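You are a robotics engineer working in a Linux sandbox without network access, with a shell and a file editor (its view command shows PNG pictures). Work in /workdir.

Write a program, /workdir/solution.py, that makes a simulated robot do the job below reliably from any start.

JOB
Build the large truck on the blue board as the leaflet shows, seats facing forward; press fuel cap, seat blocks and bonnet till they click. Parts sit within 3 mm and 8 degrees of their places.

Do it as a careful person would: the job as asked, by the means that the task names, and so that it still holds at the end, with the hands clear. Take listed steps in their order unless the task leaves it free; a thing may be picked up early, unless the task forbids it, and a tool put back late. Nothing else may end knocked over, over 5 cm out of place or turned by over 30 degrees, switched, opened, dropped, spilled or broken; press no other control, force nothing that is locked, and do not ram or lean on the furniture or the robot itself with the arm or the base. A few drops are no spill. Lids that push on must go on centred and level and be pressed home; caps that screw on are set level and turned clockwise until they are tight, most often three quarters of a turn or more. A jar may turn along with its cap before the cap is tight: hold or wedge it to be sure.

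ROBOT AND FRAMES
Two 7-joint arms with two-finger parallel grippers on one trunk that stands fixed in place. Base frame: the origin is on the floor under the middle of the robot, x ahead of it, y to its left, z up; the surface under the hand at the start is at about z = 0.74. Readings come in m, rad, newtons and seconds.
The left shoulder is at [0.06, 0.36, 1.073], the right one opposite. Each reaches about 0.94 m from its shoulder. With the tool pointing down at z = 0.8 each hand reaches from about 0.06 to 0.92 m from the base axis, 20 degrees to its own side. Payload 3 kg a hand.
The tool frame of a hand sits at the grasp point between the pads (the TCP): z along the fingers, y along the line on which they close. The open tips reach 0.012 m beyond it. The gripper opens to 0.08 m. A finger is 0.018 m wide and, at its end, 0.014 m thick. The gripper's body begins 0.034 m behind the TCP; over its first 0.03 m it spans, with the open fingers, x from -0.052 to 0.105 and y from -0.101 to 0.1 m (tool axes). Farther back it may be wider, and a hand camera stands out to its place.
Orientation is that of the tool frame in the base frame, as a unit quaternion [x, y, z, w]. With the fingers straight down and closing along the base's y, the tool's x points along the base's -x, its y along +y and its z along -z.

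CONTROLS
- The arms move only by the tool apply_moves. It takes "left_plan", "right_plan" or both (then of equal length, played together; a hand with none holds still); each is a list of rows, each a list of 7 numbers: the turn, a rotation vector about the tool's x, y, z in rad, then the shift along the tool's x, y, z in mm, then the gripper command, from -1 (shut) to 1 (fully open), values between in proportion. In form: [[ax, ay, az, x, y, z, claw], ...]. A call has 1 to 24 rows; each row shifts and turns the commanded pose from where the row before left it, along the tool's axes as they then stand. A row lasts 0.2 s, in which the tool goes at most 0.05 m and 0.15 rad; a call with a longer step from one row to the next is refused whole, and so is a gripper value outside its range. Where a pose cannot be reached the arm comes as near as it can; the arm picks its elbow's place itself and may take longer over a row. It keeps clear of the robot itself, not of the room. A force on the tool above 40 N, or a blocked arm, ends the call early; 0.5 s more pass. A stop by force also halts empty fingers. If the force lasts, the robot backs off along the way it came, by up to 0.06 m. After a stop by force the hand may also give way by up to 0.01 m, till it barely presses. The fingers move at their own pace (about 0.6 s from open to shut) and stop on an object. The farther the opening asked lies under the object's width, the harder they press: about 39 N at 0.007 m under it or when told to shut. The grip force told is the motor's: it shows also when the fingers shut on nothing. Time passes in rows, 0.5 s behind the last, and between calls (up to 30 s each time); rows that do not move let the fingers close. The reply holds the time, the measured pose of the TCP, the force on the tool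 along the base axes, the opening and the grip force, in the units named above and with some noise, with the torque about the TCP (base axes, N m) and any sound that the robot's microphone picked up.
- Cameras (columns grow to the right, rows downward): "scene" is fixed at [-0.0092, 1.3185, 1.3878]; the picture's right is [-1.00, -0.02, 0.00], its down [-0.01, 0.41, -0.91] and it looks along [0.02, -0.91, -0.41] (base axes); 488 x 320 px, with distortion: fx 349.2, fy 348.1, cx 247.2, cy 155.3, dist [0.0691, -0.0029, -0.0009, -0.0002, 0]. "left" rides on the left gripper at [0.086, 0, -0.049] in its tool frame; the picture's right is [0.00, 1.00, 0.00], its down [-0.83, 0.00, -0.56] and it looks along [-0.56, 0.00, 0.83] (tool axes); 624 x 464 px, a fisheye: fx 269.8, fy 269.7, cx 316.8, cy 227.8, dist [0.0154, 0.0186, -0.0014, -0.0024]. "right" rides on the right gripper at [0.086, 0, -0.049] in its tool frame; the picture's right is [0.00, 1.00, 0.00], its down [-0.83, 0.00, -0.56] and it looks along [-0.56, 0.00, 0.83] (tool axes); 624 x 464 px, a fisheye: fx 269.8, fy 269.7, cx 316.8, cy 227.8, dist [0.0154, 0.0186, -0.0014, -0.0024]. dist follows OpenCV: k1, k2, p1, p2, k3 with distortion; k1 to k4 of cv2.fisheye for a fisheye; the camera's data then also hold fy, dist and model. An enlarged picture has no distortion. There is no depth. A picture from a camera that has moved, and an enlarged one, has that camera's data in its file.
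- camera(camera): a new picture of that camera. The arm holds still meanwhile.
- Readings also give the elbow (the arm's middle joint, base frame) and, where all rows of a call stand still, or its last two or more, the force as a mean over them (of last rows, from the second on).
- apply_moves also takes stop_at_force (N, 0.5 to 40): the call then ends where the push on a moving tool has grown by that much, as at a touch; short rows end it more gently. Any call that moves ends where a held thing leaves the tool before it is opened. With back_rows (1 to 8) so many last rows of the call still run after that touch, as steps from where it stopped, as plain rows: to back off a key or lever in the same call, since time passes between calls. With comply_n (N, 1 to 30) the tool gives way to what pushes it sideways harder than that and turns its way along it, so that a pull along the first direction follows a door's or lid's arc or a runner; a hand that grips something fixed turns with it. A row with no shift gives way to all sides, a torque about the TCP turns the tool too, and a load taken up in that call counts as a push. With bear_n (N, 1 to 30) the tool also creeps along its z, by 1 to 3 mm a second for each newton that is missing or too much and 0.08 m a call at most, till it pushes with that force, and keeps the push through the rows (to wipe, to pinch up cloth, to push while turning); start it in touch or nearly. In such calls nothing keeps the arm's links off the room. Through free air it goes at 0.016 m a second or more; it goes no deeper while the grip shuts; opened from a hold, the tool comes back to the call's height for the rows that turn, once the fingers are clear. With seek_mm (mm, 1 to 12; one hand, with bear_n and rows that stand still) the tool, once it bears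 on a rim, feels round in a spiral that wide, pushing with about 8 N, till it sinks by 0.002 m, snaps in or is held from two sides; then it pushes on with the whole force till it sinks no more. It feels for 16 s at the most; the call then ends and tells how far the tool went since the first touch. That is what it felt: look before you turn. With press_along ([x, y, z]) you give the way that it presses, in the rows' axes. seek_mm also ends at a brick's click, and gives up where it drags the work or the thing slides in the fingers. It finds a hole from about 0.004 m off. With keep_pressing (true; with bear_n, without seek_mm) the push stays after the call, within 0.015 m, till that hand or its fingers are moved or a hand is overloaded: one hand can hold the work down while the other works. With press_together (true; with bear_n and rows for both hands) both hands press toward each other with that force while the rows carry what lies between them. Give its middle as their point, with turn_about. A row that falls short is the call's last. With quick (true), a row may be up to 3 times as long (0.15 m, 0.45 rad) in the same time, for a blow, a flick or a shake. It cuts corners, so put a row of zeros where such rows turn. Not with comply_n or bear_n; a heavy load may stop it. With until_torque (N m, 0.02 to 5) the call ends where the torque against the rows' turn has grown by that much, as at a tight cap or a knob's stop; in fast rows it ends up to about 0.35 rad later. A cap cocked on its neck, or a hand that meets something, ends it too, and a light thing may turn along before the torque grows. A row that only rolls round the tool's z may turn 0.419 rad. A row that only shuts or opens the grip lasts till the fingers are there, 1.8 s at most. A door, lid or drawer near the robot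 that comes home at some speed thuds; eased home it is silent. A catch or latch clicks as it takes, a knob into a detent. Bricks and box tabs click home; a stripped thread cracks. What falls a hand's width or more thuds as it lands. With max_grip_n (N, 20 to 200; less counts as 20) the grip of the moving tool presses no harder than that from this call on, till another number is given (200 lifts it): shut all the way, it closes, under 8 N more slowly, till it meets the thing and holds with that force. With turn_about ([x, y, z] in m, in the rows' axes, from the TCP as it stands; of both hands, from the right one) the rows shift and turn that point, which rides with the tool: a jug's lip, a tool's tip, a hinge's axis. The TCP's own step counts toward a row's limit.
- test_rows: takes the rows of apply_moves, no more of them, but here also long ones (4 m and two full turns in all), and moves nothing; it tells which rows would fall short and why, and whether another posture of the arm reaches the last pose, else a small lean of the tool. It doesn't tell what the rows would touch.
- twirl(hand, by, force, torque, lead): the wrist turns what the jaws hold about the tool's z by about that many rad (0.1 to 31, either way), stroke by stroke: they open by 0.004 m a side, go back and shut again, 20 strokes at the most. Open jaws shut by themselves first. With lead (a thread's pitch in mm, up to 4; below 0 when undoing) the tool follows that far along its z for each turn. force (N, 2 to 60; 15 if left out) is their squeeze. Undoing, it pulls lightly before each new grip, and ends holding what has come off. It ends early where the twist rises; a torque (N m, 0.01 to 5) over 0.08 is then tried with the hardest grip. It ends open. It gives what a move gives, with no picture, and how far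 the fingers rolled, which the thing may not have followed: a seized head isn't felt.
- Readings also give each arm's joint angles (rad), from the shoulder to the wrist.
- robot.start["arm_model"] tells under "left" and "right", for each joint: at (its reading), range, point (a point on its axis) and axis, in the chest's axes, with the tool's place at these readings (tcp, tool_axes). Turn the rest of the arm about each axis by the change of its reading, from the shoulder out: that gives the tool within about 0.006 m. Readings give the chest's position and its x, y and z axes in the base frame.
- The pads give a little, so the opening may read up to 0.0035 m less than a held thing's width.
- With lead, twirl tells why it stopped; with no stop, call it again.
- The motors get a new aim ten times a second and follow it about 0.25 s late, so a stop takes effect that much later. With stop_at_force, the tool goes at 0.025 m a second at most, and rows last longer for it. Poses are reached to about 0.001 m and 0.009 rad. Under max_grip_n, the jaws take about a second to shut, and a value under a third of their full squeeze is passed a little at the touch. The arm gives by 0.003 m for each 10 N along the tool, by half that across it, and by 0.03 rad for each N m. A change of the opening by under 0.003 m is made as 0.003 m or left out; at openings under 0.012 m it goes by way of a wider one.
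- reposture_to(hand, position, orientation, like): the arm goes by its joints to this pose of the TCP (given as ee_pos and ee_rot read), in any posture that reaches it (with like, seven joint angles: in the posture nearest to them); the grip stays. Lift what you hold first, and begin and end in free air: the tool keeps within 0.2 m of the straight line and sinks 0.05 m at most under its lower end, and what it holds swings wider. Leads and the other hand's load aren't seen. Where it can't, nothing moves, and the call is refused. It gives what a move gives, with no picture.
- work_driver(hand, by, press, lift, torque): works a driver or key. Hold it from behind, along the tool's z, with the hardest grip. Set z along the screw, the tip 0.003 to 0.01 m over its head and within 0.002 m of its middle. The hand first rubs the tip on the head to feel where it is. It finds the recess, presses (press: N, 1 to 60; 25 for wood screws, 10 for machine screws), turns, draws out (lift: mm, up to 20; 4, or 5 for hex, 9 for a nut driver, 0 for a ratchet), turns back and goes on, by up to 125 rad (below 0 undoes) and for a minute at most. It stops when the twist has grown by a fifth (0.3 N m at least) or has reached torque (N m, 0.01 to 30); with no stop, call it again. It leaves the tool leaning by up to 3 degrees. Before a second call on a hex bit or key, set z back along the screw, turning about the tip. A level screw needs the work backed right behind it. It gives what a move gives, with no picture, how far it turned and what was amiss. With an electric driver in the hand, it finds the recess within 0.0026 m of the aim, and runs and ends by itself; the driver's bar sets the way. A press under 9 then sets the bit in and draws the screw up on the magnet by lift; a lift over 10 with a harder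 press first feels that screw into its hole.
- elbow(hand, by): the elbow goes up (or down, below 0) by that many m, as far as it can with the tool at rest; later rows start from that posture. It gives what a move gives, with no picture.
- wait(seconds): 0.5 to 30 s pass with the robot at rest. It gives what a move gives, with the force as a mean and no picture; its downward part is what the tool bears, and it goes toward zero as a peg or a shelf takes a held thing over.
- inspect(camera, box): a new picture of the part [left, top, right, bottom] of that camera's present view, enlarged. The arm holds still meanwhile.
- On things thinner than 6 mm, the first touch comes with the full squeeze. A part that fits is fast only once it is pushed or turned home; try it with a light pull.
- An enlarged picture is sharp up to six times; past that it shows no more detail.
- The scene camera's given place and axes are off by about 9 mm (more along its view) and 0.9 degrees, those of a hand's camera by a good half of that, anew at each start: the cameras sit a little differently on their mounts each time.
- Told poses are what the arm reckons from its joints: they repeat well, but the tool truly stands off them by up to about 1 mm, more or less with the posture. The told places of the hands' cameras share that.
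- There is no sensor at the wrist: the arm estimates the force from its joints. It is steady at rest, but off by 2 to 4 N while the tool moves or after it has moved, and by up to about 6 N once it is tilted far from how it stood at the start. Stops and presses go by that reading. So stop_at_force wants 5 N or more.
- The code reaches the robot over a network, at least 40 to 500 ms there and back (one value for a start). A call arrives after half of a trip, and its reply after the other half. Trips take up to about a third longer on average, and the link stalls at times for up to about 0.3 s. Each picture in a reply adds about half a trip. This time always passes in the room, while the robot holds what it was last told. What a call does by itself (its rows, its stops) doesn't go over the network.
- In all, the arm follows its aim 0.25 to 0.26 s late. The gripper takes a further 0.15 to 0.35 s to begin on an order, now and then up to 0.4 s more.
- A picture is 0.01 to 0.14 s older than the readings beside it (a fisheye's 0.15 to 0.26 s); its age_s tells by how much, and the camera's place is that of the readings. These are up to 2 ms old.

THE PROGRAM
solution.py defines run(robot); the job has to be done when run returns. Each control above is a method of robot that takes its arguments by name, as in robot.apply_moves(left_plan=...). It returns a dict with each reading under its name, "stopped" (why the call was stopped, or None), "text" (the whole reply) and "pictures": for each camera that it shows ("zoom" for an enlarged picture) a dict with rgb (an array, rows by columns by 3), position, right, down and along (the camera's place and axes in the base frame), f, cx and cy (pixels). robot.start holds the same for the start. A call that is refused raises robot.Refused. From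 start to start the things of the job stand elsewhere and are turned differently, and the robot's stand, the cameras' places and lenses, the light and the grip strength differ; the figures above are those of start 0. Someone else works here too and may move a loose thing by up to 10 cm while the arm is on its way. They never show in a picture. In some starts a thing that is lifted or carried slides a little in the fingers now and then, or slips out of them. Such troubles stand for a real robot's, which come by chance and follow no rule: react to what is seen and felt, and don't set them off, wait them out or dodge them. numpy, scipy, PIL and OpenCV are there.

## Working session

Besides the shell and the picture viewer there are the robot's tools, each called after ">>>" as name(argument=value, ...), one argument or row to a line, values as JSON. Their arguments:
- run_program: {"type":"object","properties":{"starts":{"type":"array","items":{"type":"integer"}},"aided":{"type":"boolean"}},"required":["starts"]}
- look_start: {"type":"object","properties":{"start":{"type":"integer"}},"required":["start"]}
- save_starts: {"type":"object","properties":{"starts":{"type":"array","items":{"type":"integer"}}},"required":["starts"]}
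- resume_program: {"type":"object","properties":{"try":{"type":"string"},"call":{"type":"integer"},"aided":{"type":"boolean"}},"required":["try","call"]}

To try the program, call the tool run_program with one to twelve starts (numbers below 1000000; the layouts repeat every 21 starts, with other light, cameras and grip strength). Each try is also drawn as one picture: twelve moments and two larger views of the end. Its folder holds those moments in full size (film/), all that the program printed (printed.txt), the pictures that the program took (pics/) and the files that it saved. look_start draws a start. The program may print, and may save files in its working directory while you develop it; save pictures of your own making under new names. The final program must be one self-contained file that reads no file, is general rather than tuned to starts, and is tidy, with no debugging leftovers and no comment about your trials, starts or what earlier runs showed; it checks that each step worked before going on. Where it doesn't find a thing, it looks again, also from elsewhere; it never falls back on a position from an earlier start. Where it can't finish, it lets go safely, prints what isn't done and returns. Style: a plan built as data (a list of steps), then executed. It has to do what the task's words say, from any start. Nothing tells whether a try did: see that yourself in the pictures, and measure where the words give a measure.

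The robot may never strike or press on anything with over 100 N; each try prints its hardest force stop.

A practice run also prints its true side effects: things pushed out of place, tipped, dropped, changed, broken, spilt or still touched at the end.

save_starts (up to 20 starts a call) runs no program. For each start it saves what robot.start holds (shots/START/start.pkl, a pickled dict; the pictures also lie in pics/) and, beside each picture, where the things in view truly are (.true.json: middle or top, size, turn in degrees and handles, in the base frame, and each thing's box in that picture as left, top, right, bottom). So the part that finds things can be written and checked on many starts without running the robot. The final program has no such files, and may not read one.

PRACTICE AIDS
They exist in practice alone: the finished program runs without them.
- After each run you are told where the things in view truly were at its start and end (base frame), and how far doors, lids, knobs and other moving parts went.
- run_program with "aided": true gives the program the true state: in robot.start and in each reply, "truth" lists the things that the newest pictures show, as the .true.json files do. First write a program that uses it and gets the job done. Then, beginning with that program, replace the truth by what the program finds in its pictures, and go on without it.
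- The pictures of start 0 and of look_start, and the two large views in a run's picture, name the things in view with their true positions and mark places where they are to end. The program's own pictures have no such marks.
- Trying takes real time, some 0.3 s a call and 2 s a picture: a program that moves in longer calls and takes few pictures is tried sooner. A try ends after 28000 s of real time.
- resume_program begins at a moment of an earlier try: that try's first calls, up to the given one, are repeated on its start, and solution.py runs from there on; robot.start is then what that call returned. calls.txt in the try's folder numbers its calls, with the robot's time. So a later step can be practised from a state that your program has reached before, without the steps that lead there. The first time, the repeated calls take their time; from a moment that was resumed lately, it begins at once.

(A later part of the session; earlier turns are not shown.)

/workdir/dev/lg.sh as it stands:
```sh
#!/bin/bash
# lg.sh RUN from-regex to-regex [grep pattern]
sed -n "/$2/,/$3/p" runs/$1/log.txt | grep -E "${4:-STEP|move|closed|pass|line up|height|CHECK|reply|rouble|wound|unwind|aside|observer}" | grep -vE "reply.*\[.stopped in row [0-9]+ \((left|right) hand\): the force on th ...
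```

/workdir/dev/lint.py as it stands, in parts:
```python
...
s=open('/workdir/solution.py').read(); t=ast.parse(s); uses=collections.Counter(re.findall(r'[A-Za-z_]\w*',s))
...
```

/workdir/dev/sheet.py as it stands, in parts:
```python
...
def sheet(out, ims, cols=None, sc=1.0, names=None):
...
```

View /workdir/runs/034_start16/film.png

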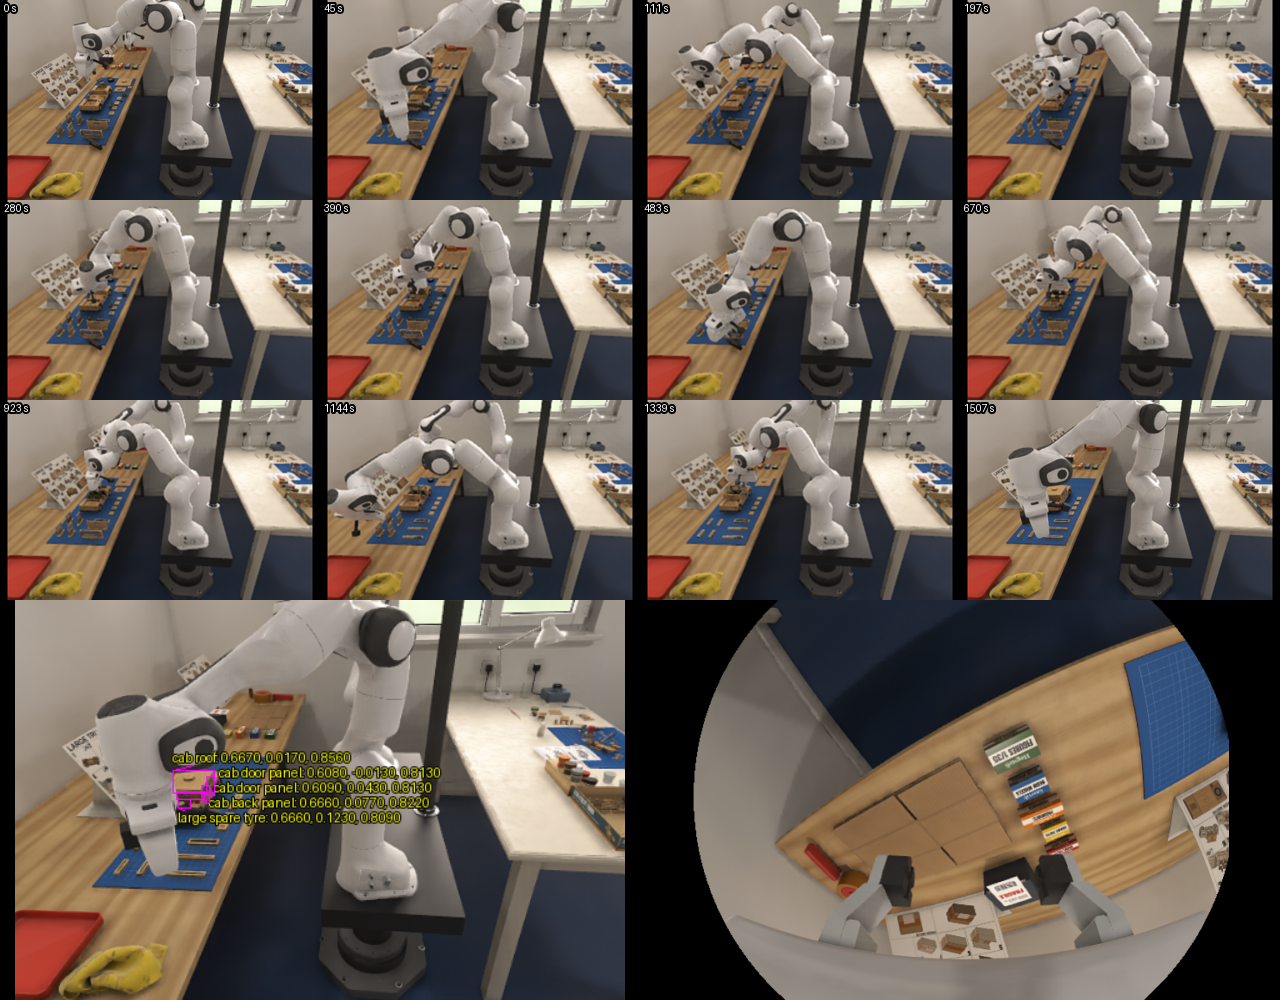

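```bash
cd /workdir; export OMP_NUM_THREADS=1 OPENBLAS_NUM_THREADS=1; P="move|pass|load|line up|height|CHECK|look|vantage"; W=150 bash dev/lg.sh 034_start17 "STEP 8 " "STEP 9 " "$P" | tail -24; echo;  W=150 bash dev/lg.sh 034_start18 "STEP 8 " "STEP 9 " "$P" | tail -24; echo;  W=150 bash dev/lg.sh 034_start19 "STEP 6 " "STEP 7 " "$P" | tail -20
```

```text
[355] look right 0.4 247 2 [0.2 1.0 -0.2 0.4 1.4 -0.85] [-0.6 -0.1 6.07]
[357] look right 0.4 151 7 [-0.3 -0.0 -0.1 0.2 0.7 -0.82] [1.6 1.3 4.75]
[357] move 5.5 [('right', 9, ([17., 8., 4., 90., 0., -90.])), ('left', 32, ([-12., 0., 31., -180., 0., -180.]))]
[360] look right 0.5 61 1 [-0.4 -0.0 0.0 0.7 0.9 -0.5 ] [1.6 0.8 4.31]
[371] look right 0.4 31 1 [-0.0 0.5 0.2 -1.2 0.9 0.72] [1.6 0.8 4.31]
[372] look left 0.4 739 5 [0.5 0.5 -0.0 -2.2 -1.4 -1.7 ] [0.2 0.7 4.48]
[372] load seat 0.3 605 [0.1 0.0 0.1 4.4 8.2 -0.33]
[372] pass 0.2 299 [0.0 0.1 0.0 0.2 0.1 -0.13]
[387] look right 0.5 904 2 [0.3 0.2 -0.5 0.3 1.2 1.44] [-0.2 -0.0 5.33]
[388] look left 0.5 555 1 [0.2 -0.0 -0.2 -1.6 1.3 -0.11] [-0.2 0.0 4.32]
[388] load seat 0.4 725 [1.4 -0.1 -0.1 -1.5 15.1 3.56]
[388] line up [0.9 1.1 22.6 15.8 -0.0 -3.87]
[390] look right 0.5 939 1 [0.0 0.1 -0.5 -0.0 1.1 0.44] [-0.3 -0.1 4.6 ]
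[391] look left 0.6 552 1 [0.4 -0.0 -0.1 -0.6 1.1 -1.26] [-0.3 0.0 3.88]
[391] load seat 0.4 675 [-0.1 0.0 0.4 -1.3 2.9 0.39]
[391] line up [0.5 0.3 12.7 1.3 -3.1 -4.92]
[392] height [-1.0 -1.1 9.2 -1.5 2.5 -2.13] [0.3 -1.4 1.6]
[393] height [-0.6 -1.2 9.2 -1.5 2.5 -2.13] [0.7 -1.3 1.1]
[394] height [0.2 0.0 7.5 -1.5 2.5 -2.13] [0.9 -1.3 1.1]
[395] height [0.3 0.4 0.2 5.5 -1.6 4.95] [0.8 -0.7 0.8]
[399] look right 0.5 1027 1 [0.0 0.3 -0.6 0.3 1.0 1.04] [-0.3 -0.1 5.33]
[400] look left 0.5 658 1 [0.1 -0.1 -0.4 -1.0 -0.3 -0.1 ] [-0.3 0.0 4.54]
[401] CHECK seat 0.3 0.3 685 [0.1 0.2 0.2 0.7 -1.5 5.79]

[345] look left 0.4 134 2 [0.1 0.3 -0.1 0.8 -0.2 -0.13] [-0.1 0.2 2.47]
[347] look left 0.3 179 6 [0.4 -0.0 0.2 0.5 -0.3 0.5 ] [-0.1 0.2 2.1 ]
[347] move 6.2 [('right', 9, ([17., 8., 4., -90., 0., 90.])), ('left', 32, ([-12., 0., 31., -180., 0., -180.]))]
[352] look right 0.5 108 3 [0.1 -0.3 -0.1 -0.7 -0.9 -0.32] [-0.0 0.3 2.03]
[362] look right 0.5 1066 3 [0.0 -0.1 0.1 0.0 -1.1 0.01] [-0.4 0.2 2.03]
[363] look left 0.0 1 1 [0.3 0.0 0.1 -1.1 -0.7 0.31] [-0.4 0.2 2.03]
[363] load seat 0.4 690 [1.2 0.6 -0.1 -2.2 5.2 1.69]
[363] pass 0.4 299 [0 -0.4 0.0 -0.0 -0.3 -0.24]
[374] look right 0.5 909 2 [0.4 0.1 -0.6 -1.7 0.0 3.04] [-0.0 0.0 2.56]
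[375] look left 0.5 548 1 [0.5 0.2 -0.1 -1.7 0.8 0.04] [-0.0 0.2 2.06]
[375] load seat 0.3 743 [0.8 -0.8 -0.8 -0.6 10.1 -0.63]
[375] line up [-1 0.9 23.7 6.6 1.7 2.53]
[377] look right 0.5 937 2 [0.3 -0.2 -0.4 -1.9 0.1 0.63] [-0.0 0.0 1.63]
[378] look left 0.5 546 1 [0.6 0.2 -0.0 -1.4 0.2 0.23] [-0.1 0.2 1.96]
[378] load seat 0.3 671 [-0.0 -0.2 0.1 2.1 2.8 1.24]
[378] line up [-0.1 0.0 13.4 1.3 -5.3 -5.45]
[379] height [0.8 -0.1 8.1 4.1 3.2 2.95] [1.1 1.4 0.5]
[380] height [0.6 -0.0 7.7 4.1 3.2 2.95] [1.3 1 -0.3]
[381] height [0.0 -1.2 9.3 1.2 3.2 2.95] [1.9 -0.4 0.3]
[382] height [0.0 0.1 0.5 4.1 -5.3 -6.86] [0.2 -0.5 0.2]
[386] look right 0.5 1036 2 [0.5 -0.0 -0.5 -1.5 0.3 1.69] [-0.0 0.0 3.09]
[387] look left 0.5 663 2 [0.8 0.1 -0.2 -0.7 -0.7 -0.01] [-0.0 0.1 2.39]
[388] CHECK seat 0.3 0.3 693 [-0.3 0.3 0.3 0.6 0.6 -3.66]

[285] move 4.6 [('right', 32, ([11., 0., 6., 180., 90., 0.])), ('left', 7, ([-12., 0., 36., -90., -0., -180.]))]
[289] look right 0.1 4 1 [-0.3 -0.6 -0.2 1.2 0.3 0.53] [-0.3 -0.6 6.44]
[298] look right 0.3 795 7 [0.8 0.5 -0.0 -0.5 6.8 2.99] [-0.2 -0.2 4.97]
[299] look left 0.0 1 1 [0.7 -0.0 0.4 -1.4 -1.6 1.16] [-0.2 -0.2 4.97]
[299] load seat 0.4 509 [0.3 0.6 0.4 0.8 3.7 -2.24]
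[299] pass 0.5 305 [-0.3 -0.0 0.0 -0.1 0.7 -1.86]
[308] no vantage 1 <run_path>.Trouble: no camera gets a view of the place
[310] look right 0.6 696 1 [-0.0 0.3 -0.1 -0.3 1.3 0.13] [-0.3 -0.6 6.25]
[311] look left 0.6 554 2 [0.5 0.3 -0.2 -0.9 -0.5 0.09] [-0.3 -0.7 6.89]
[311] load seat 0.5 594 [0.5 0.3 -0.7 0.6 2.7 -1.06]
[311] line up [-0.6 1.2 22.8 -5.6 2.8 1.22]
[313] look right 0.6 673 1 [-0.3 -0.0 -0 0.6 1.6 0.42] [-0.4 -0.8 6.41]
[314] look left 0.6 503 2 [0.7 0.3 -0.3 -1.2 -0.9 0.28] [-0.4 -0.9 7.11]
[314] load seat 0.5 573 [0.6 -0.2 -0.2 2 6.1 -1.86]
[314] line up [-0.4 0.2 12.7 2.0 10.7 3.1 ]
[315] height [-0.0 -0.1 7.8 2.0 2.7 -6.9 ] [-0.3 2.8 1.5]
[316] height [-0.4 -0.2 0.2 2.0 2.7 -6.9 ] [-0.6 1.7 1.4]
[320] look right 0.6 775 1 [-0.1 0.1 -0.1 0.5 1.7 0.54] [-0.3 -0.9 6.72]
[321] look left 0.7 501 1 [0.5 0.2 0.0 0 -0.6 0.4 ] [-0.2 -0.9 7.56]
[322] CHECK seat 0.4 0.4 797 [-0.1 -0.1 0.3 1.3 1.9 -6.3 ]
```

```bash
cd /workdir; export OMP_NUM_THREADS=1 OPENBLAS_NUM_THREADS=1; cp -r src /tmp/src_034; python3 dev/build.py final; python3 dev/lint.py; awk 'length>120' solution.py | head; grep -nE "log\(|#dev|checkpoint|pickle|open\(|traceback|save_view|\.tries|truth|time\." solution.py; python3 -m pyflakes solution.py 2>&1 | head; python3 -c "
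import importlib.util,time
t=time.time(); s=importlib.util.spec_from_file_location('s','solution.py'); m=importlib.util.module_from_spec(s); s.loader.exec_module(m); print('import ok',round(time.time()-t,1),len(m.PLAN))"; sed -n 1,60p solution.py; grep -n "#" solution.py | grep -v "# ------" | head -20
```

```text
2562 lines
once: ['numpy']
407:        self.image = cv2.GaussianBlur(np.log(picture["rgb"].astype(np.float32) + 10), (0, 0), 0.9)
512:    return np.geomspace(reach / 2, 0.3 * MM, 1 + max(1, round(np.log(reach / (0.6 * MM)) / np.log(2.3))))
1274:                colour = cv2.GaussianBlur(np.log(picture["rgb"].astype(np.float32) + 10), (0, 0), 1)
python3.13: No module named pyflakes
import ok 1.5 20
"""Builds the large truck with two arms and their hand cameras.

Every part has a solid model that is fitted to the edges in the pictures. Grasps are chosen
against a height map of the scene, parts that lie the wrong way up are passed from hand to hand,
and every part is lined up over its place by sight, lowered by feel and checked by sight.
"""
import collections
import functools
import itertools
from dataclasses import dataclass

import cv2
import numpy as np
from scipy.optimize import least_squares
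from scipy.spatial import ConvexHull
from scipy.spatial.transform import Rotation

MM = 0.001
UP = np.array([0.0, 0.0, 1.0])
SIDES = (1, -1)


class Trouble(Exception):
    """A step did not work out."""


# A view or a height map with nothing usable in it can also make the numerical code give up.
SETBACKS = (Trouble, ValueError, LookupError, TypeError, cv2.error)


# ---------------------------------------------------------------- poses

def frame(position=(0, 0, 0), rotation=np.eye(3)):
    """A pose, or a stack of poses, as 4 x 4 matrices."""
    stack = np.broadcast_shapes(np.shape(position)[:-1], np.shape(rotation)[:-2])
    pose = np.zeros((*stack, 4, 4))
    pose[..., :3, :3], pose[..., :3, 3], pose[..., 3, 3] = rotation, position, 1.0
    return pose


def at(x=0.0, y=0.0, z=0.0, yaw=0.0, pitch=0.0, roll=0.0):
    """A pose given in millimetres and degrees."""
    turn = Rotation.from_euler("ZYX", [yaw, pitch, roll], degrees=True)
    return frame(np.array([x, y, z]) * MM, turn.as_matrix())


def inverse(pose):
    back = np.swapaxes(pose[..., :3, :3], -1, -2)
    return frame(-(back @ pose[..., :3, 3:])[..., 0], back)


def moved(pose, points):
    return points @ np.swapaxes(pose[..., :3, :3], -1, -2) + (
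        pose[:3, 3] if pose.ndim == 2 else pose[..., None, :3, 3])


def shifted(pose, offset):
    return frame(pose[..., :3, 3] + offset, pose[..., :3, :3])


27:# A view or a height map with nothing usable in it can also make the numerical code give up.
273:# Sizes are in millimetres. The truck's frame lies on the board under the truck's middle,
274:# with x toward its front and y to its left.
393:# Colours as (red - green, blue - green) of the logarithms, relative to the truck's wood, and their spreads.
767:    # kinematics
825:    # motion
909:    # sight
```

>>> run_program(
  starts=[20,121,222,323,424,525],
)

```text
start 20: the program ran to its end; ended at 1571 s after 736 calls; force stops 0; side effects: none; picture: runs/035_start20/film.png
truly, at the start (base frame, m): black dashboard middle [0.651, 0.4, 0.772], turned -180.0 degrees; green truck seat middle [0.787, 0.03, 0.76], turned 3.0 degrees; green truck seat middle [0.766, -0.016, 0.768], turned 14.0 degrees; green truck seat middle [0.504, -0.146, 0.76], turned -4.0 degrees; green truck seat middle [0.499, 0.246, 0.768], turned 179.0 degrees; grey engine block middle [0.773, -0.282, 0.754], turned -131.0 degrees; truck windscreen middle [0.555, 0.396, 0.774], turned -90.0 degrees; cab back panel middle [0.555, 0.309, 0.774], turned -90.0 degrees; cab door panel middle [0.75, 0.37, 0.781], turned -90.0 degrees; cab door panel middle [0.75, 0.26, 0.781], turned -90.0 degrees; cab door panel middle [0.685, 0.37, 0.781], turned -90.0 degrees; cab door panel middle [0.685, 0.26, 0.781], turned -90.0 degrees; cab roof middle [0.552, -0.401, 0.756], turned 176.0 degrees; large spare tyre middle [0.683, -0.41, 0.755], turned -79.0 degrees; red fuel cap middle [0.544, 0.115, 0.752], turned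 33.0 degrees; slotted seat block middle [0.786, -0.189, 0.754], turned 54.0 degrees
truly, at the end (base frame, m): black dashboard middle [0.665, -0.028, 0.804], turned -90.0 degrees; green truck seat middle [0.637, 0.054, 0.813], turned -91.0 degrees; green truck seat middle [0.693, 0.053, 0.813], turned -91.0 degrees; grey engine block middle [0.665, -0.091, 0.8], turned -90.0 degrees; truck windscreen middle [0.665, -0.045, 0.822], turned -90.0 degrees; cab back panel middle [0.665, 0.077, 0.822], turned -91.0 degrees; cab door panel middle [0.723, 0.043, 0.813], turned -90.0 degrees; cab door panel middle [0.608, -0.012, 0.813], turned -90.0 degrees; cab door panel middle [0.722, -0.012, 0.813], turned -90.0 degrees; cab door panel middle [0.608, 0.044, 0.813], turned -90.0 degrees; cab roof middle [0.665, 0.017, 0.856], turned 90.0 degrees; large spare tyre middle [0.666, 0.123, 0.809], turned -6.0 degrees; red fuel cap middle [0.615, 0.104, 0.818], turned -75.0 degrees; slotted seat block middle [0.693, 0.006, 0.786], turned 90.0 degrees; slotted seat block middle [0.637, 0.006, 0.786], turned -90.0 degrees; slotted seat block middle [0.693, 0.054, 0.786], turned -90.0 degrees
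seat block: the seat block sits badly
The truck is built.

start 121: the program ran to its end; ended at 1931 s after 851 calls; force stops 0; side effects: none; picture: runs/035_start121/film.png
truly, at the start (base frame, m): black dashboard middle [0.517, 0.467, 0.769], turned -118.0 degrees; green truck seat middle [0.491, -0.092, 0.76], turned 94.0 degrees; green truck seat middle [0.55, 0.072, 0.772], turned 12.0 degrees; green truck seat middle [0.615, 0.24, 0.766], turned -4.0 degrees; green truck seat middle [0.707, -0.24, 0.76], turned -180.0 degrees; grey engine block middle [0.775, -0.341, 0.754], turned -42.0 degrees; truck windscreen middle [0.555, 0.396, 0.774], turned -90.0 degrees; cab back panel middle [0.555, 0.309, 0.774], turned -90.0 degrees; cab door panel middle [0.75, 0.37, 0.781], turned -90.0 degrees; cab door panel middle [0.75, 0.26, 0.781], turned -90.0 degrees; cab door panel middle [0.685, 0.37, 0.781], turned -90.0 degrees; cab door panel middle [0.685, 0.26, 0.781], turned -90.0 degrees; cab roof middle [0.552, -0.323, 0.756], turned -90.0 degrees; large spare tyre middle [0.675, -0.343, 0.755], turned -90.0 degrees; red fuel cap middle [0.495, -0.01, 0.752], turned -123.0 degrees; slotted seat block middle [0.732, -0.276, 0.754], turned 125.0 degrees
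truly, at the end (base frame, m): black dashboard middle [0.666, -0.024, 0.804], turned -90.0 degrees; green truck seat middle [0.638, 0.058, 0.813], turned -90.0 degrees; green truck seat middle [0.694, 0.01, 0.813], turned -91.0 degrees; green truck seat middle [0.638, 0.01, 0.813], turned -90.0 degrees; green truck seat middle [0.694, 0.058, 0.813], turned -91.0 degrees; grey engine block middle [0.666, -0.086, 0.8], turned 90.0 degrees; truck windscreen middle [0.666, -0.041, 0.822], turned -90.0 degrees; cab back panel middle [0.666, 0.082, 0.822], turned -90.0 degrees; cab door panel middle [0.723, 0.048, 0.813], turned -90.0 degrees; cab door panel middle [0.608, -0.008, 0.813], turned -90.0 degrees; cab door panel middle [0.723, -0.008, 0.813], turned -90.0 degrees; cab door panel middle [0.609, 0.048, 0.813], turned -90.0 degrees; cab roof middle [0.666, 0.02, 0.856], turned 90.0 degrees; large spare tyre middle [0.666, 0.128, 0.809], turned -5.0 degrees; red fuel cap middle [0.615, 0.108, 0.818], turned -153.0 degrees; slotted seat block middle [0.638, 0.01, 0.786], turned 90.0 degrees
seat block: the seat block did not click
dashboard: the dashboard was not where it had been
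seat: the seat was not where it had been
seat: the seat was not where it had been
The truck is built.

start 222: the program ran to its end; ended at 1573 s after 748 calls; force stops 0; side effects: none; picture: runs/035_start222/film.png
truly, at the start (base frame, m): black dashboard middle [0.34, 0.365, 0.767], turned -78.0 degrees; green truck seat middle [0.452, 0.178, 0.76], turned -159.0 degrees; green truck seat middle [0.474, 0.14, 0.76], turned -62.0 degrees; green truck seat middle [0.439, 0.08, 0.76], turned -20.0 degrees; green truck seat middle [0.289, -0.234, 0.755], turned -179.0 degrees; grey engine block middle [0.537, -0.507, 0.754], turned -176.0 degrees; truck windscreen middle [0.405, 0.296, 0.774], turned -90.0 degrees; cab back panel middle [0.405, 0.209, 0.774], turned -90.0 degrees; cab door panel middle [0.6, 0.27, 0.781], turned -90.0 degrees; cab door panel middle [0.6, 0.16, 0.781], turned -90.0 degrees; cab door panel middle [0.535, 0.27, 0.781], turned -90.0 degrees; cab door panel middle [0.535, 0.16, 0.781], turned -90.0 degrees; cab roof middle [0.397, -0.466, 0.756], turned -118.0 degrees; large spare tyre middle [0.598, -0.365, 0.755], turned 160.0 degrees; red fuel cap middle [0.301, 0.008, 0.747], turned -135.0 degrees; slotted seat block middle [0.415, -0.181, 0.754], turned 93.0 degrees
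truly, at the end (base frame, m): black dashboard middle [0.516, -0.129, 0.804], turned -90.0 degrees; green truck seat middle [0.543, -0.048, 0.813], turned -90.0 degrees; green truck seat middle [0.487, -0.047, 0.813], turned -90.0 degrees; green truck seat middle [0.544, -0.095, 0.813], turned -90.0 degrees; green truck seat middle [0.487, -0.096, 0.813], turned -90.0 degrees; grey engine block middle [0.516, -0.192, 0.8], turned -90.0 degrees; truck windscreen middle [0.515, -0.147, 0.822], turned -90.0 degrees; cab back panel middle [0.515, -0.024, 0.822], turned -90.0 degrees; cab door panel middle [0.573, -0.114, 0.813], turned -90.0 degrees; cab door panel middle [0.458, -0.113, 0.813], turned -90.0 degrees; cab door panel middle [0.573, -0.057, 0.813], turned -90.0 degrees; cab door panel middle [0.458, -0.058, 0.813], turned -90.0 degrees; cab roof middle [0.515, -0.085, 0.856], turned -90.0 degrees; large spare tyre middle [0.515, 0.022, 0.809], turned -125.0 degrees; red fuel cap middle [0.464, 0.002, 0.818], turned -89.0 degrees; slotted seat block middle [0.543, -0.095, 0.786], turned -90.0 degrees
The truck is built.

start 323: the program ran to its end; ended at 1588 s after 712 calls; force stops 1, the hardest at 43 N; side effects: none; picture: runs/035_start323/film.png
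truly, at the start (base frame, m): black dashboard middle [0.505, 0.297, 0.772], turned -90.0 degrees; green truck seat middle [0.622, 0.243, 0.76], turned -22.0 degrees; green truck seat middle [0.422, 0.245, 0.76], turned 165.0 degrees; green truck seat middle [0.72, 0.112, 0.76], turned 66.0 degrees; green truck seat middle [0.694, -0.172, 0.76], turned -118.0 degrees; grey engine block middle [0.743, -0.379, 0.752], turned -6.0 degrees; truck windscreen middle [0.505, 0.446, 0.774], turned -90.0 degrees; cab back panel middle [0.505, 0.359, 0.774], turned -90.0 degrees; cab door panel middle [0.7, 0.42, 0.781], turned -90.0 degrees; cab door panel middle [0.7, 0.31, 0.781], turned -90.0 degrees; cab door panel middle [0.635, 0.42, 0.781], turned -90.0 degrees; cab door panel middle [0.635, 0.31, 0.781], turned -90.0 degrees; cab roof middle [0.469, -0.345, 0.755], turned 175.0 degrees; large spare tyre middle [0.625, -0.293, 0.755], turned -90.0 degrees; red fuel cap middle [0.436, 0.149, 0.752], turned 134.0 degrees; slotted seat block middle [0.638, -0.123, 0.754], turned 100.0 degrees
truly, at the end (base frame, m): black dashboard middle [0.617, 0.02, 0.804], turned -90.0 degrees; green truck seat middle [0.589, 0.103, 0.813], turned -90.0 degrees; green truck seat middle [0.645, 0.103, 0.813], turned -91.0 degrees; green truck seat middle [0.589, 0.055, 0.813], turned -90.0 degrees; green truck seat middle [0.645, 0.054, 0.813], turned -90.0 degrees; grey engine block middle [0.617, -0.041, 0.8], turned -90.0 degrees; truck windscreen middle [0.617, 0.004, 0.822], turned -90.0 degrees; cab back panel middle [0.617, 0.126, 0.822], turned -90.0 degrees; cab door panel middle [0.56, 0.037, 0.813], turned -90.0 degrees; cab door panel middle [0.56, 0.093, 0.813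], turned -90.0 degrees; cab door panel middle [0.674, 0.036, 0.813], turned -90.0 degrees; cab door panel middle [0.675, 0.092, 0.813], turned -90.0 degrees; cab roof middle [0.617, 0.065, 0.856], turned 90.0 degrees; large spare tyre middle [0.617, 0.172, 0.809], turned -6.0 degrees; red fuel cap middle [0.566, 0.153, 0.818], turned -51.0 degrees; slotted seat block middle [0.589, 0.055, 0.786], turned 90.0 degrees
The truck is built.

start 424: the program ran to its end; ended at 1856 s after 824 calls; force stops 2, the hardest at 50 N; side effects: none; picture: runs/035_start424/film.png
truly, at the start (base frame, m): black dashboard middle [0.566, 0.184, 0.772], turned 168.0 degrees; green truck seat middle [0.263, 0.285, 0.76], turned -165.0 degrees; green truck seat middle [0.437, 0.288, 0.76], turned -68.0 degrees; green truck seat middle [0.61, 0.041, 0.758], turned 0.0 degrees; green truck seat middle [0.263, 0.017, 0.76], turned -174.0 degrees; grey engine block middle [0.587, -0.263, 0.754], turned -127.0 degrees; truck windscreen middle [0.355, 0.446, 0.774], turned -90.0 degrees; cab back panel middle [0.355, 0.359, 0.774], turned -90.0 degrees; cab door panel middle [0.55, 0.42, 0.781], turned -90.0 degrees; cab door panel middle [0.55, 0.31, 0.781], turned -90.0 degrees; cab door panel middle [0.485, 0.42, 0.781], turned -90.0 degrees; cab door panel middle [0.485, 0.31, 0.781], turned -90.0 degrees; cab roof middle [0.349, -0.301, 0.756], turned 71.0 degrees; large spare tyre middle [0.488, -0.197, 0.755], turned -8.0 degrees; red fuel cap middle [0.274, -0.068, 0.752], turned 151.0 degrees; slotted seat block middle [0.358, -0.051, 0.754], turned -39.0 degrees
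truly, at the end (base frame, m): black dashboard middle [0.465, 0.019, 0.804], turned -90.0 degrees; green truck seat middle [0.493, 0.101, 0.813], turned -90.0 degrees; green truck seat middle [0.437, 0.053, 0.813], turned -90.0 degrees; green truck seat middle [0.493, 0.053, 0.813], turned -89.0 degrees; green truck seat middle [0.437, 0.101, 0.813], turned -90.0 degrees; grey engine block middle [0.465, -0.043, 0.8], turned -90.0 degrees; truck windscreen middle [0.465, 0.002, 0.822], turned -90.0 degrees; cab back panel middle [0.465, 0.125, 0.822], turned -90.0 degrees; cab door panel middle [0.523, 0.091, 0.813], turned -90.0 degrees; cab door panel middle [0.408, 0.091, 0.813], turned -90.0 degrees; cab door panel middle [0.522, 0.035, 0.813], turned 90.0 degrees; cab door panel middle [0.408, 0.036, 0.813], turned -90.0 degrees; cab roof middle [0.465, 0.064, 0.856], turned -90.0 degrees; large spare tyre middle [0.466, 0.17, 0.809], turned -51.0 degrees; red fuel cap middle [0.414, 0.151, 0.818], turned -167.0 degrees; slotted seat block middle [0.437, 0.053, 0.786], turned 90.0 degrees
fuel cap: the fuel cap did not click
The truck is built.

start 525: the program ran to its end; ended at 1786 s after 822 calls; force stops 0; side effects: none; picture: runs/035_start525/film.png
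truly, at the start (base frame, m): black dashboard middle [0.261, 0.241, 0.772], turned 14.0 degrees; green truck seat middle [0.38, 0.478, 0.76], turned 30.0 degrees; green truck seat middle [0.348, 0.263, 0.766], turned -98.0 degrees; green truck seat middle [0.273, -0.138, 0.766], turned -77.0 degrees; green truck seat middle [0.573, 0.12, 0.76], turned 94.0 degrees; grey engine block middle [0.571, -0.311, 0.754], turned 76.0 degrees; truck windscreen middle [0.355, 0.446, 0.774], turned -90.0 degrees; cab back panel middle [0.355, 0.359, 0.774], turned -90.0 degrees; cab door panel middle [0.55, 0.42, 0.781], turned -90.0 degrees; cab door panel middle [0.55, 0.31, 0.781], turned -90.0 degrees; cab door panel middle [0.485, 0.42, 0.781], turned -90.0 degrees; cab door panel middle [0.485, 0.31, 0.781], turned -90.0 degrees; cab roof middle [0.323, -0.284, 0.756], turned -78.0 degrees; large spare tyre middle [0.547, -0.196, 0.755], turned -86.0 degrees; red fuel cap middle [0.27, 0.101, 0.752], turned 36.0 degrees; slotted seat block middle [0.483, -0.302, 0.754], turned -72.0 degrees
truly, at the end (base frame, m): black dashboard middle [0.465, 0.021, 0.804], turned -91.0 degrees; green truck seat middle [0.494, 0.055, 0.813], turned -91.0 degrees; green truck seat middle [0.438, 0.103, 0.813], turned -91.0 degrees; green truck seat middle [0.493, 0.103, 0.813], turned -90.0 degrees; green truck seat middle [0.438, 0.056, 0.813], turned -90.0 degrees; grey engine block middle [0.465, -0.041, 0.8], turned 90.0 degrees; truck windscreen middle [0.465, 0.004, 0.822], turned -90.0 degrees; cab back panel middle [0.466, 0.127, 0.822], turned -90.0 degrees; cab door panel middle [0.523, 0.037, 0.813], turned -90.0 degrees; cab door panel middle [0.408, 0.038, 0.813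], turned -90.0 degrees; cab door panel middle [0.523, 0.093, 0.813], turned -90.0 degrees; cab door panel middle [0.408, 0.093, 0.813], turned -90.0 degrees; cab roof middle [0.465, 0.064, 0.856], turned -90.0 degrees; large spare tyre middle [0.466, 0.172, 0.809], turned -66.0 degrees; red fuel cap middle [0.415, 0.153, 0.818], turned 26.0 degrees; slotted seat block middle [0.438, 0.103, 0.786], turned -90.0 degrees
fuel cap: the fuel cap did not stay in its place
seat block: the seat block was not where it had been
The truck is built.
```

View /workdir/runs/035_start20/film.png

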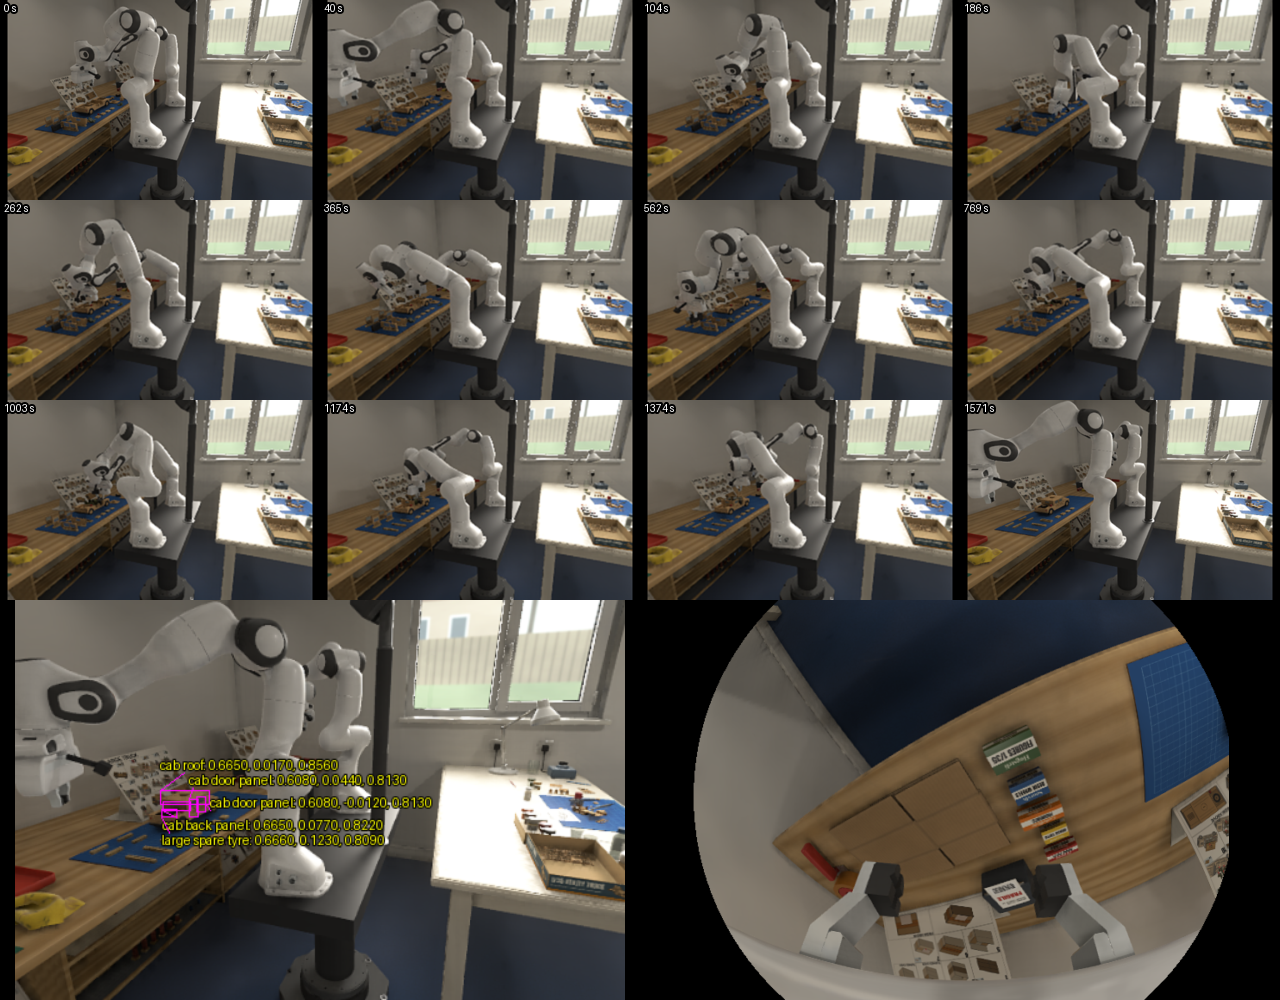

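```bash
cd /workdir; ls runs/035_start20 runs/035_start20/film; ls runs/035_start20/pics | wc -l;  ls runs/035_start20/pics | tail -30 | tr '\n' ' '; cat runs/035_start20/printed.txt; grep -n -i "stop\|force" runs/035_start323/calls.txt runs/035_start424/calls.txt | head
```

```text
runs/035_start20:
calls.txt
film
film.png
pics
printed.txt
solution.py

runs/035_start20/film:
00_0s.png
01_40s.png
02_104s.png
03_186s.png
04_262s.png
05_365s.png
06_562s.png
07_769s.png
08_1003s.png
09_1174s.png
10_1374s.png
11_1571s.png
454
750_zoom.json 750_zoom.png 751_zoom.json 751_zoom.png 756_zoom.json 756_zoom.png 757_zoom.json 757_zoom.png 759_zoom.json 759_zoom.png 761_zoom.json 761_zoom.png 764_zoom.json 764_zoom.png 775_zoom.json 775_zoom.png 776_zoom.json 776_zoom.png 778_zoom.json 778_zoom.png 779_zoom.json 779_zoom.png 784_zoom.json 784_zoom.png 785_zoom.json 785_zoom.png 787_zoom.json 787_zoom.png 790_zoom.json 790_zoom.png seat block: the seat block sits badly
The truck is built.
```

```bash
cd /workdir; ls runs/035_start20 | head; ls runs/035_start20/pics | tail -30; cat dev/sheet.py; md5sum solution.py; wc -l solution.py
```

```text
calls.txt
film
film.png
pics
printed.txt
solution.py
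750_zoom.json
750_zoom.png
751_zoom.json
751_zoom.png
756_zoom.json
756_zoom.png
757_zoom.json
757_zoom.png
759_zoom.json
759_zoom.png
761_zoom.json
761_zoom.png
764_zoom.json
764_zoom.png
775_zoom.json
775_zoom.png
776_zoom.json
776_zoom.png
778_zoom.json
778_zoom.png
779_zoom.json
779_zoom.png
784_zoom.json
784_zoom.png
785_zoom.json
785_zoom.png
787_zoom.json
787_zoom.png
790_zoom.json
790_zoom.png
import sys; sys.path.insert(0,'/workdir/dev')
import numpy as np, cv2, pickle
def sheet(out, ims, cols=None, sc=1.0, names=None):
    ims=[cv2.resize(i,None,fx=sc,fy=sc,interpolation=cv2.INTER_CUBIC if sc>1 else cv2.INTER_AREA) if sc!=1 else i.copy() for i in ims]
    h=max(i.shape[0] for i in ims); w=max(i.shape[1] for i in ims); n=len(ims)
    cols=cols or (1 if n==1 else 2 if n<=4 else 3 if n<=9 else 4)
    S=np.zeros(((n+cols-1)//cols*h,cols*w,3),np.uint8)
    for k,i in enumerate(ims):
        if names: cv2.putText(i,names[k],(4,14),0,0.5,(255,255,0),1)
        S[k//cols*h:k//cols*h+i.shape[0],k%cols*w:k%cols*w+i.shape[1]]=i
    cv2.imwrite(out,S[...,::-1])
def L(f):
    d=pickle.load(open(f,'rb')); return list(d['pictures'].values())[0]
if __name__=='__main__':
    r=sys.argv[3]
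    sheet(sys.argv[1],[np.ascontiguousarray(L(f'{r}/{n}.pkl')['rgb'][::-1,::-1]) for n in sys.argv[4:]],sc=float(sys.argv[2]),names=sys.argv[4:])
c10d8a5a6d7bd25c931452a2f4ceaddb  solution.py
2562 solution.py
```

```bash
cd /workdir; export OMP_NUM_THREADS=1; python3 - <<'E'
import sys,glob,os; sys.path.insert(0,'dev')
from sheet import sheet
import cv2, numpy as np
fs=sorted(glob.glob('runs/035_start20/pics/*_zoom.png'))
fs=[f for f in fs if 700<=int(os.path.basename(f)[:3])<=765]
print([os.path.basename(f)[:3] for f in fs])
ims=[np.ascontiguousarray(cv2.imread(f)[::-1,::-1,::-1]) for f in fs]
print(set(i.shape for i in ims))
sheet('/tmp/s20.png',ims,cols=6,sc=0.45,names=[os.path.basename(f)[:3] for f in fs])
E
cat runs/035_start20/printed.txt
```

```text
['709', '710', '712', '713', '715', '716', '722', '723', '726', '730', '732', '734', '737', '747', '748', '750', '751', '756', '757', '759', '761', '764']
{(624, 624, 3)}
seat block: the seat block sits badly
The truck is built.
```

View /tmp/s20.png

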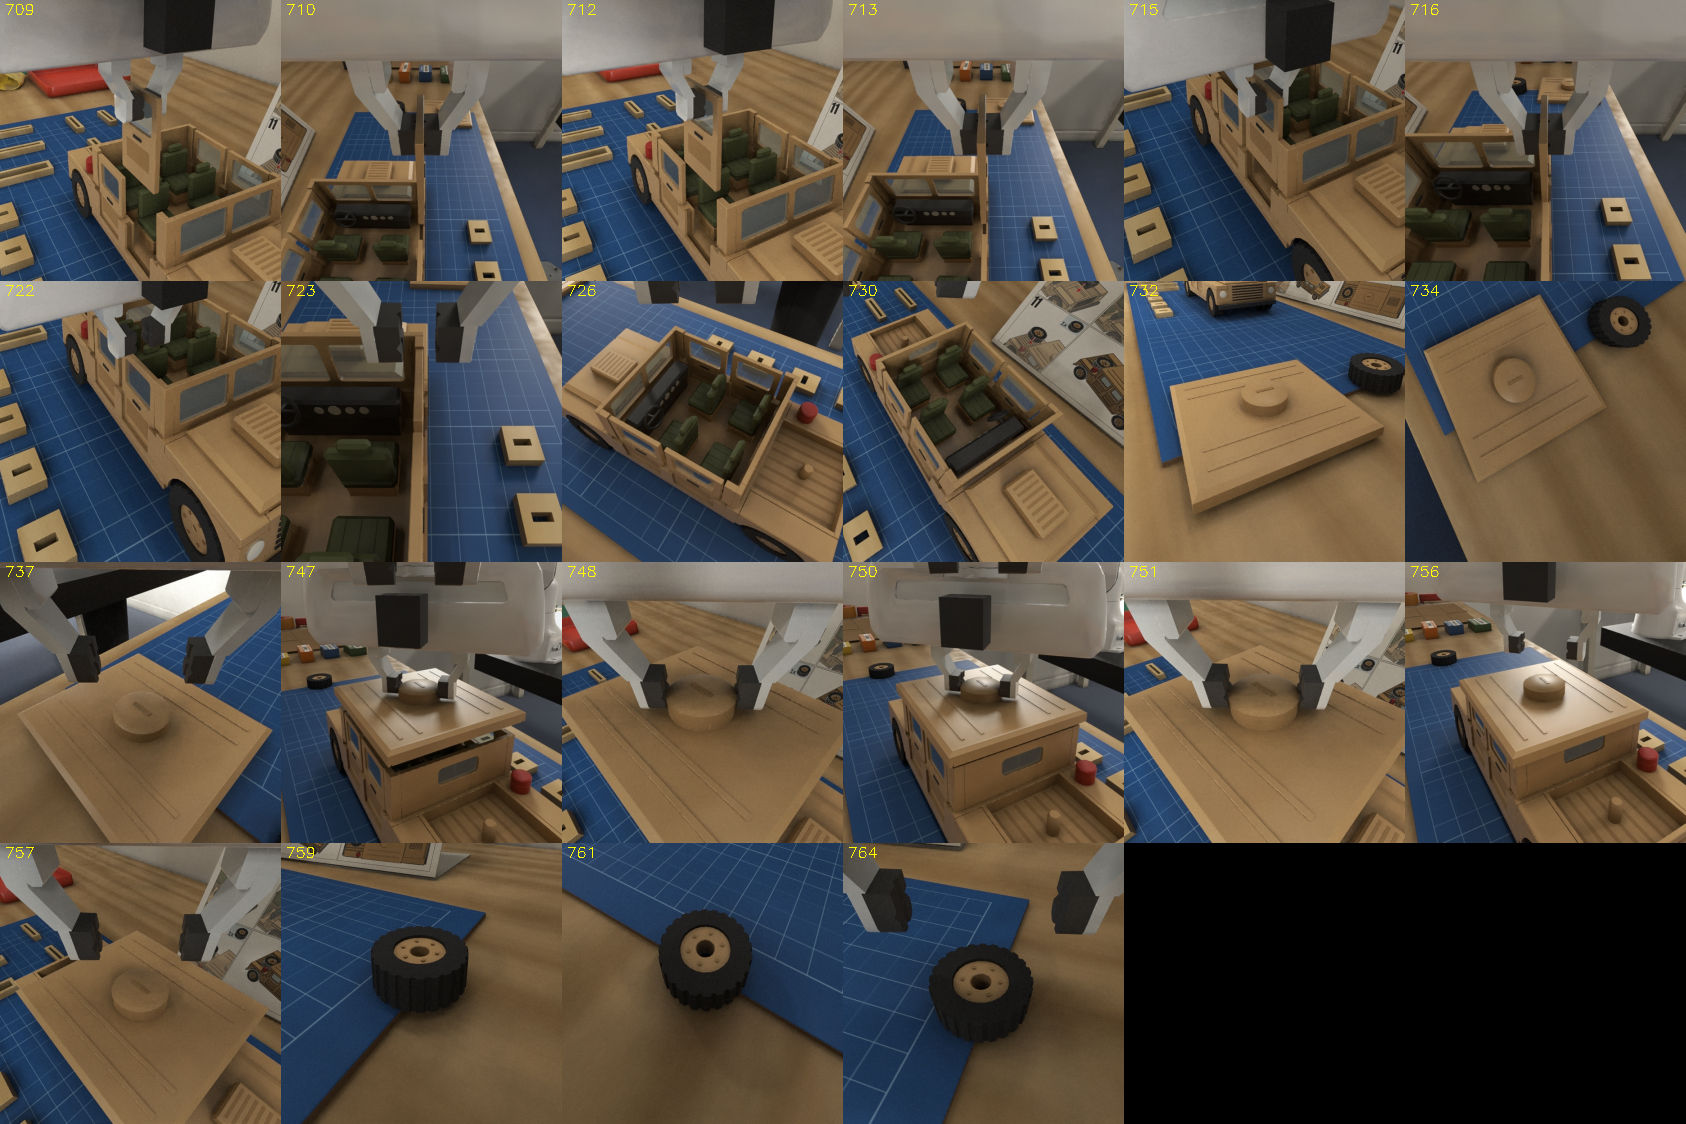

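```bash
cd /workdir; export OMP_NUM_THREADS=1; python3 - <<'E'
import sys,glob,os; sys.path.insert(0,'dev')
from sheet import sheet
import cv2, numpy as np
fs=[f'runs/035_start20/pics/{n}_zoom.png' for n in (726,730)]
ims=[np.ascontiguousarray(cv2.imread(f)[::-1,::-1,::-1]) for f in fs]
sheet('/tmp/s20.png',ims,cols=2,sc=1.3,names=[os.path.basename(f)[:3] for f in fs])
E
```

```text
(no output)
```

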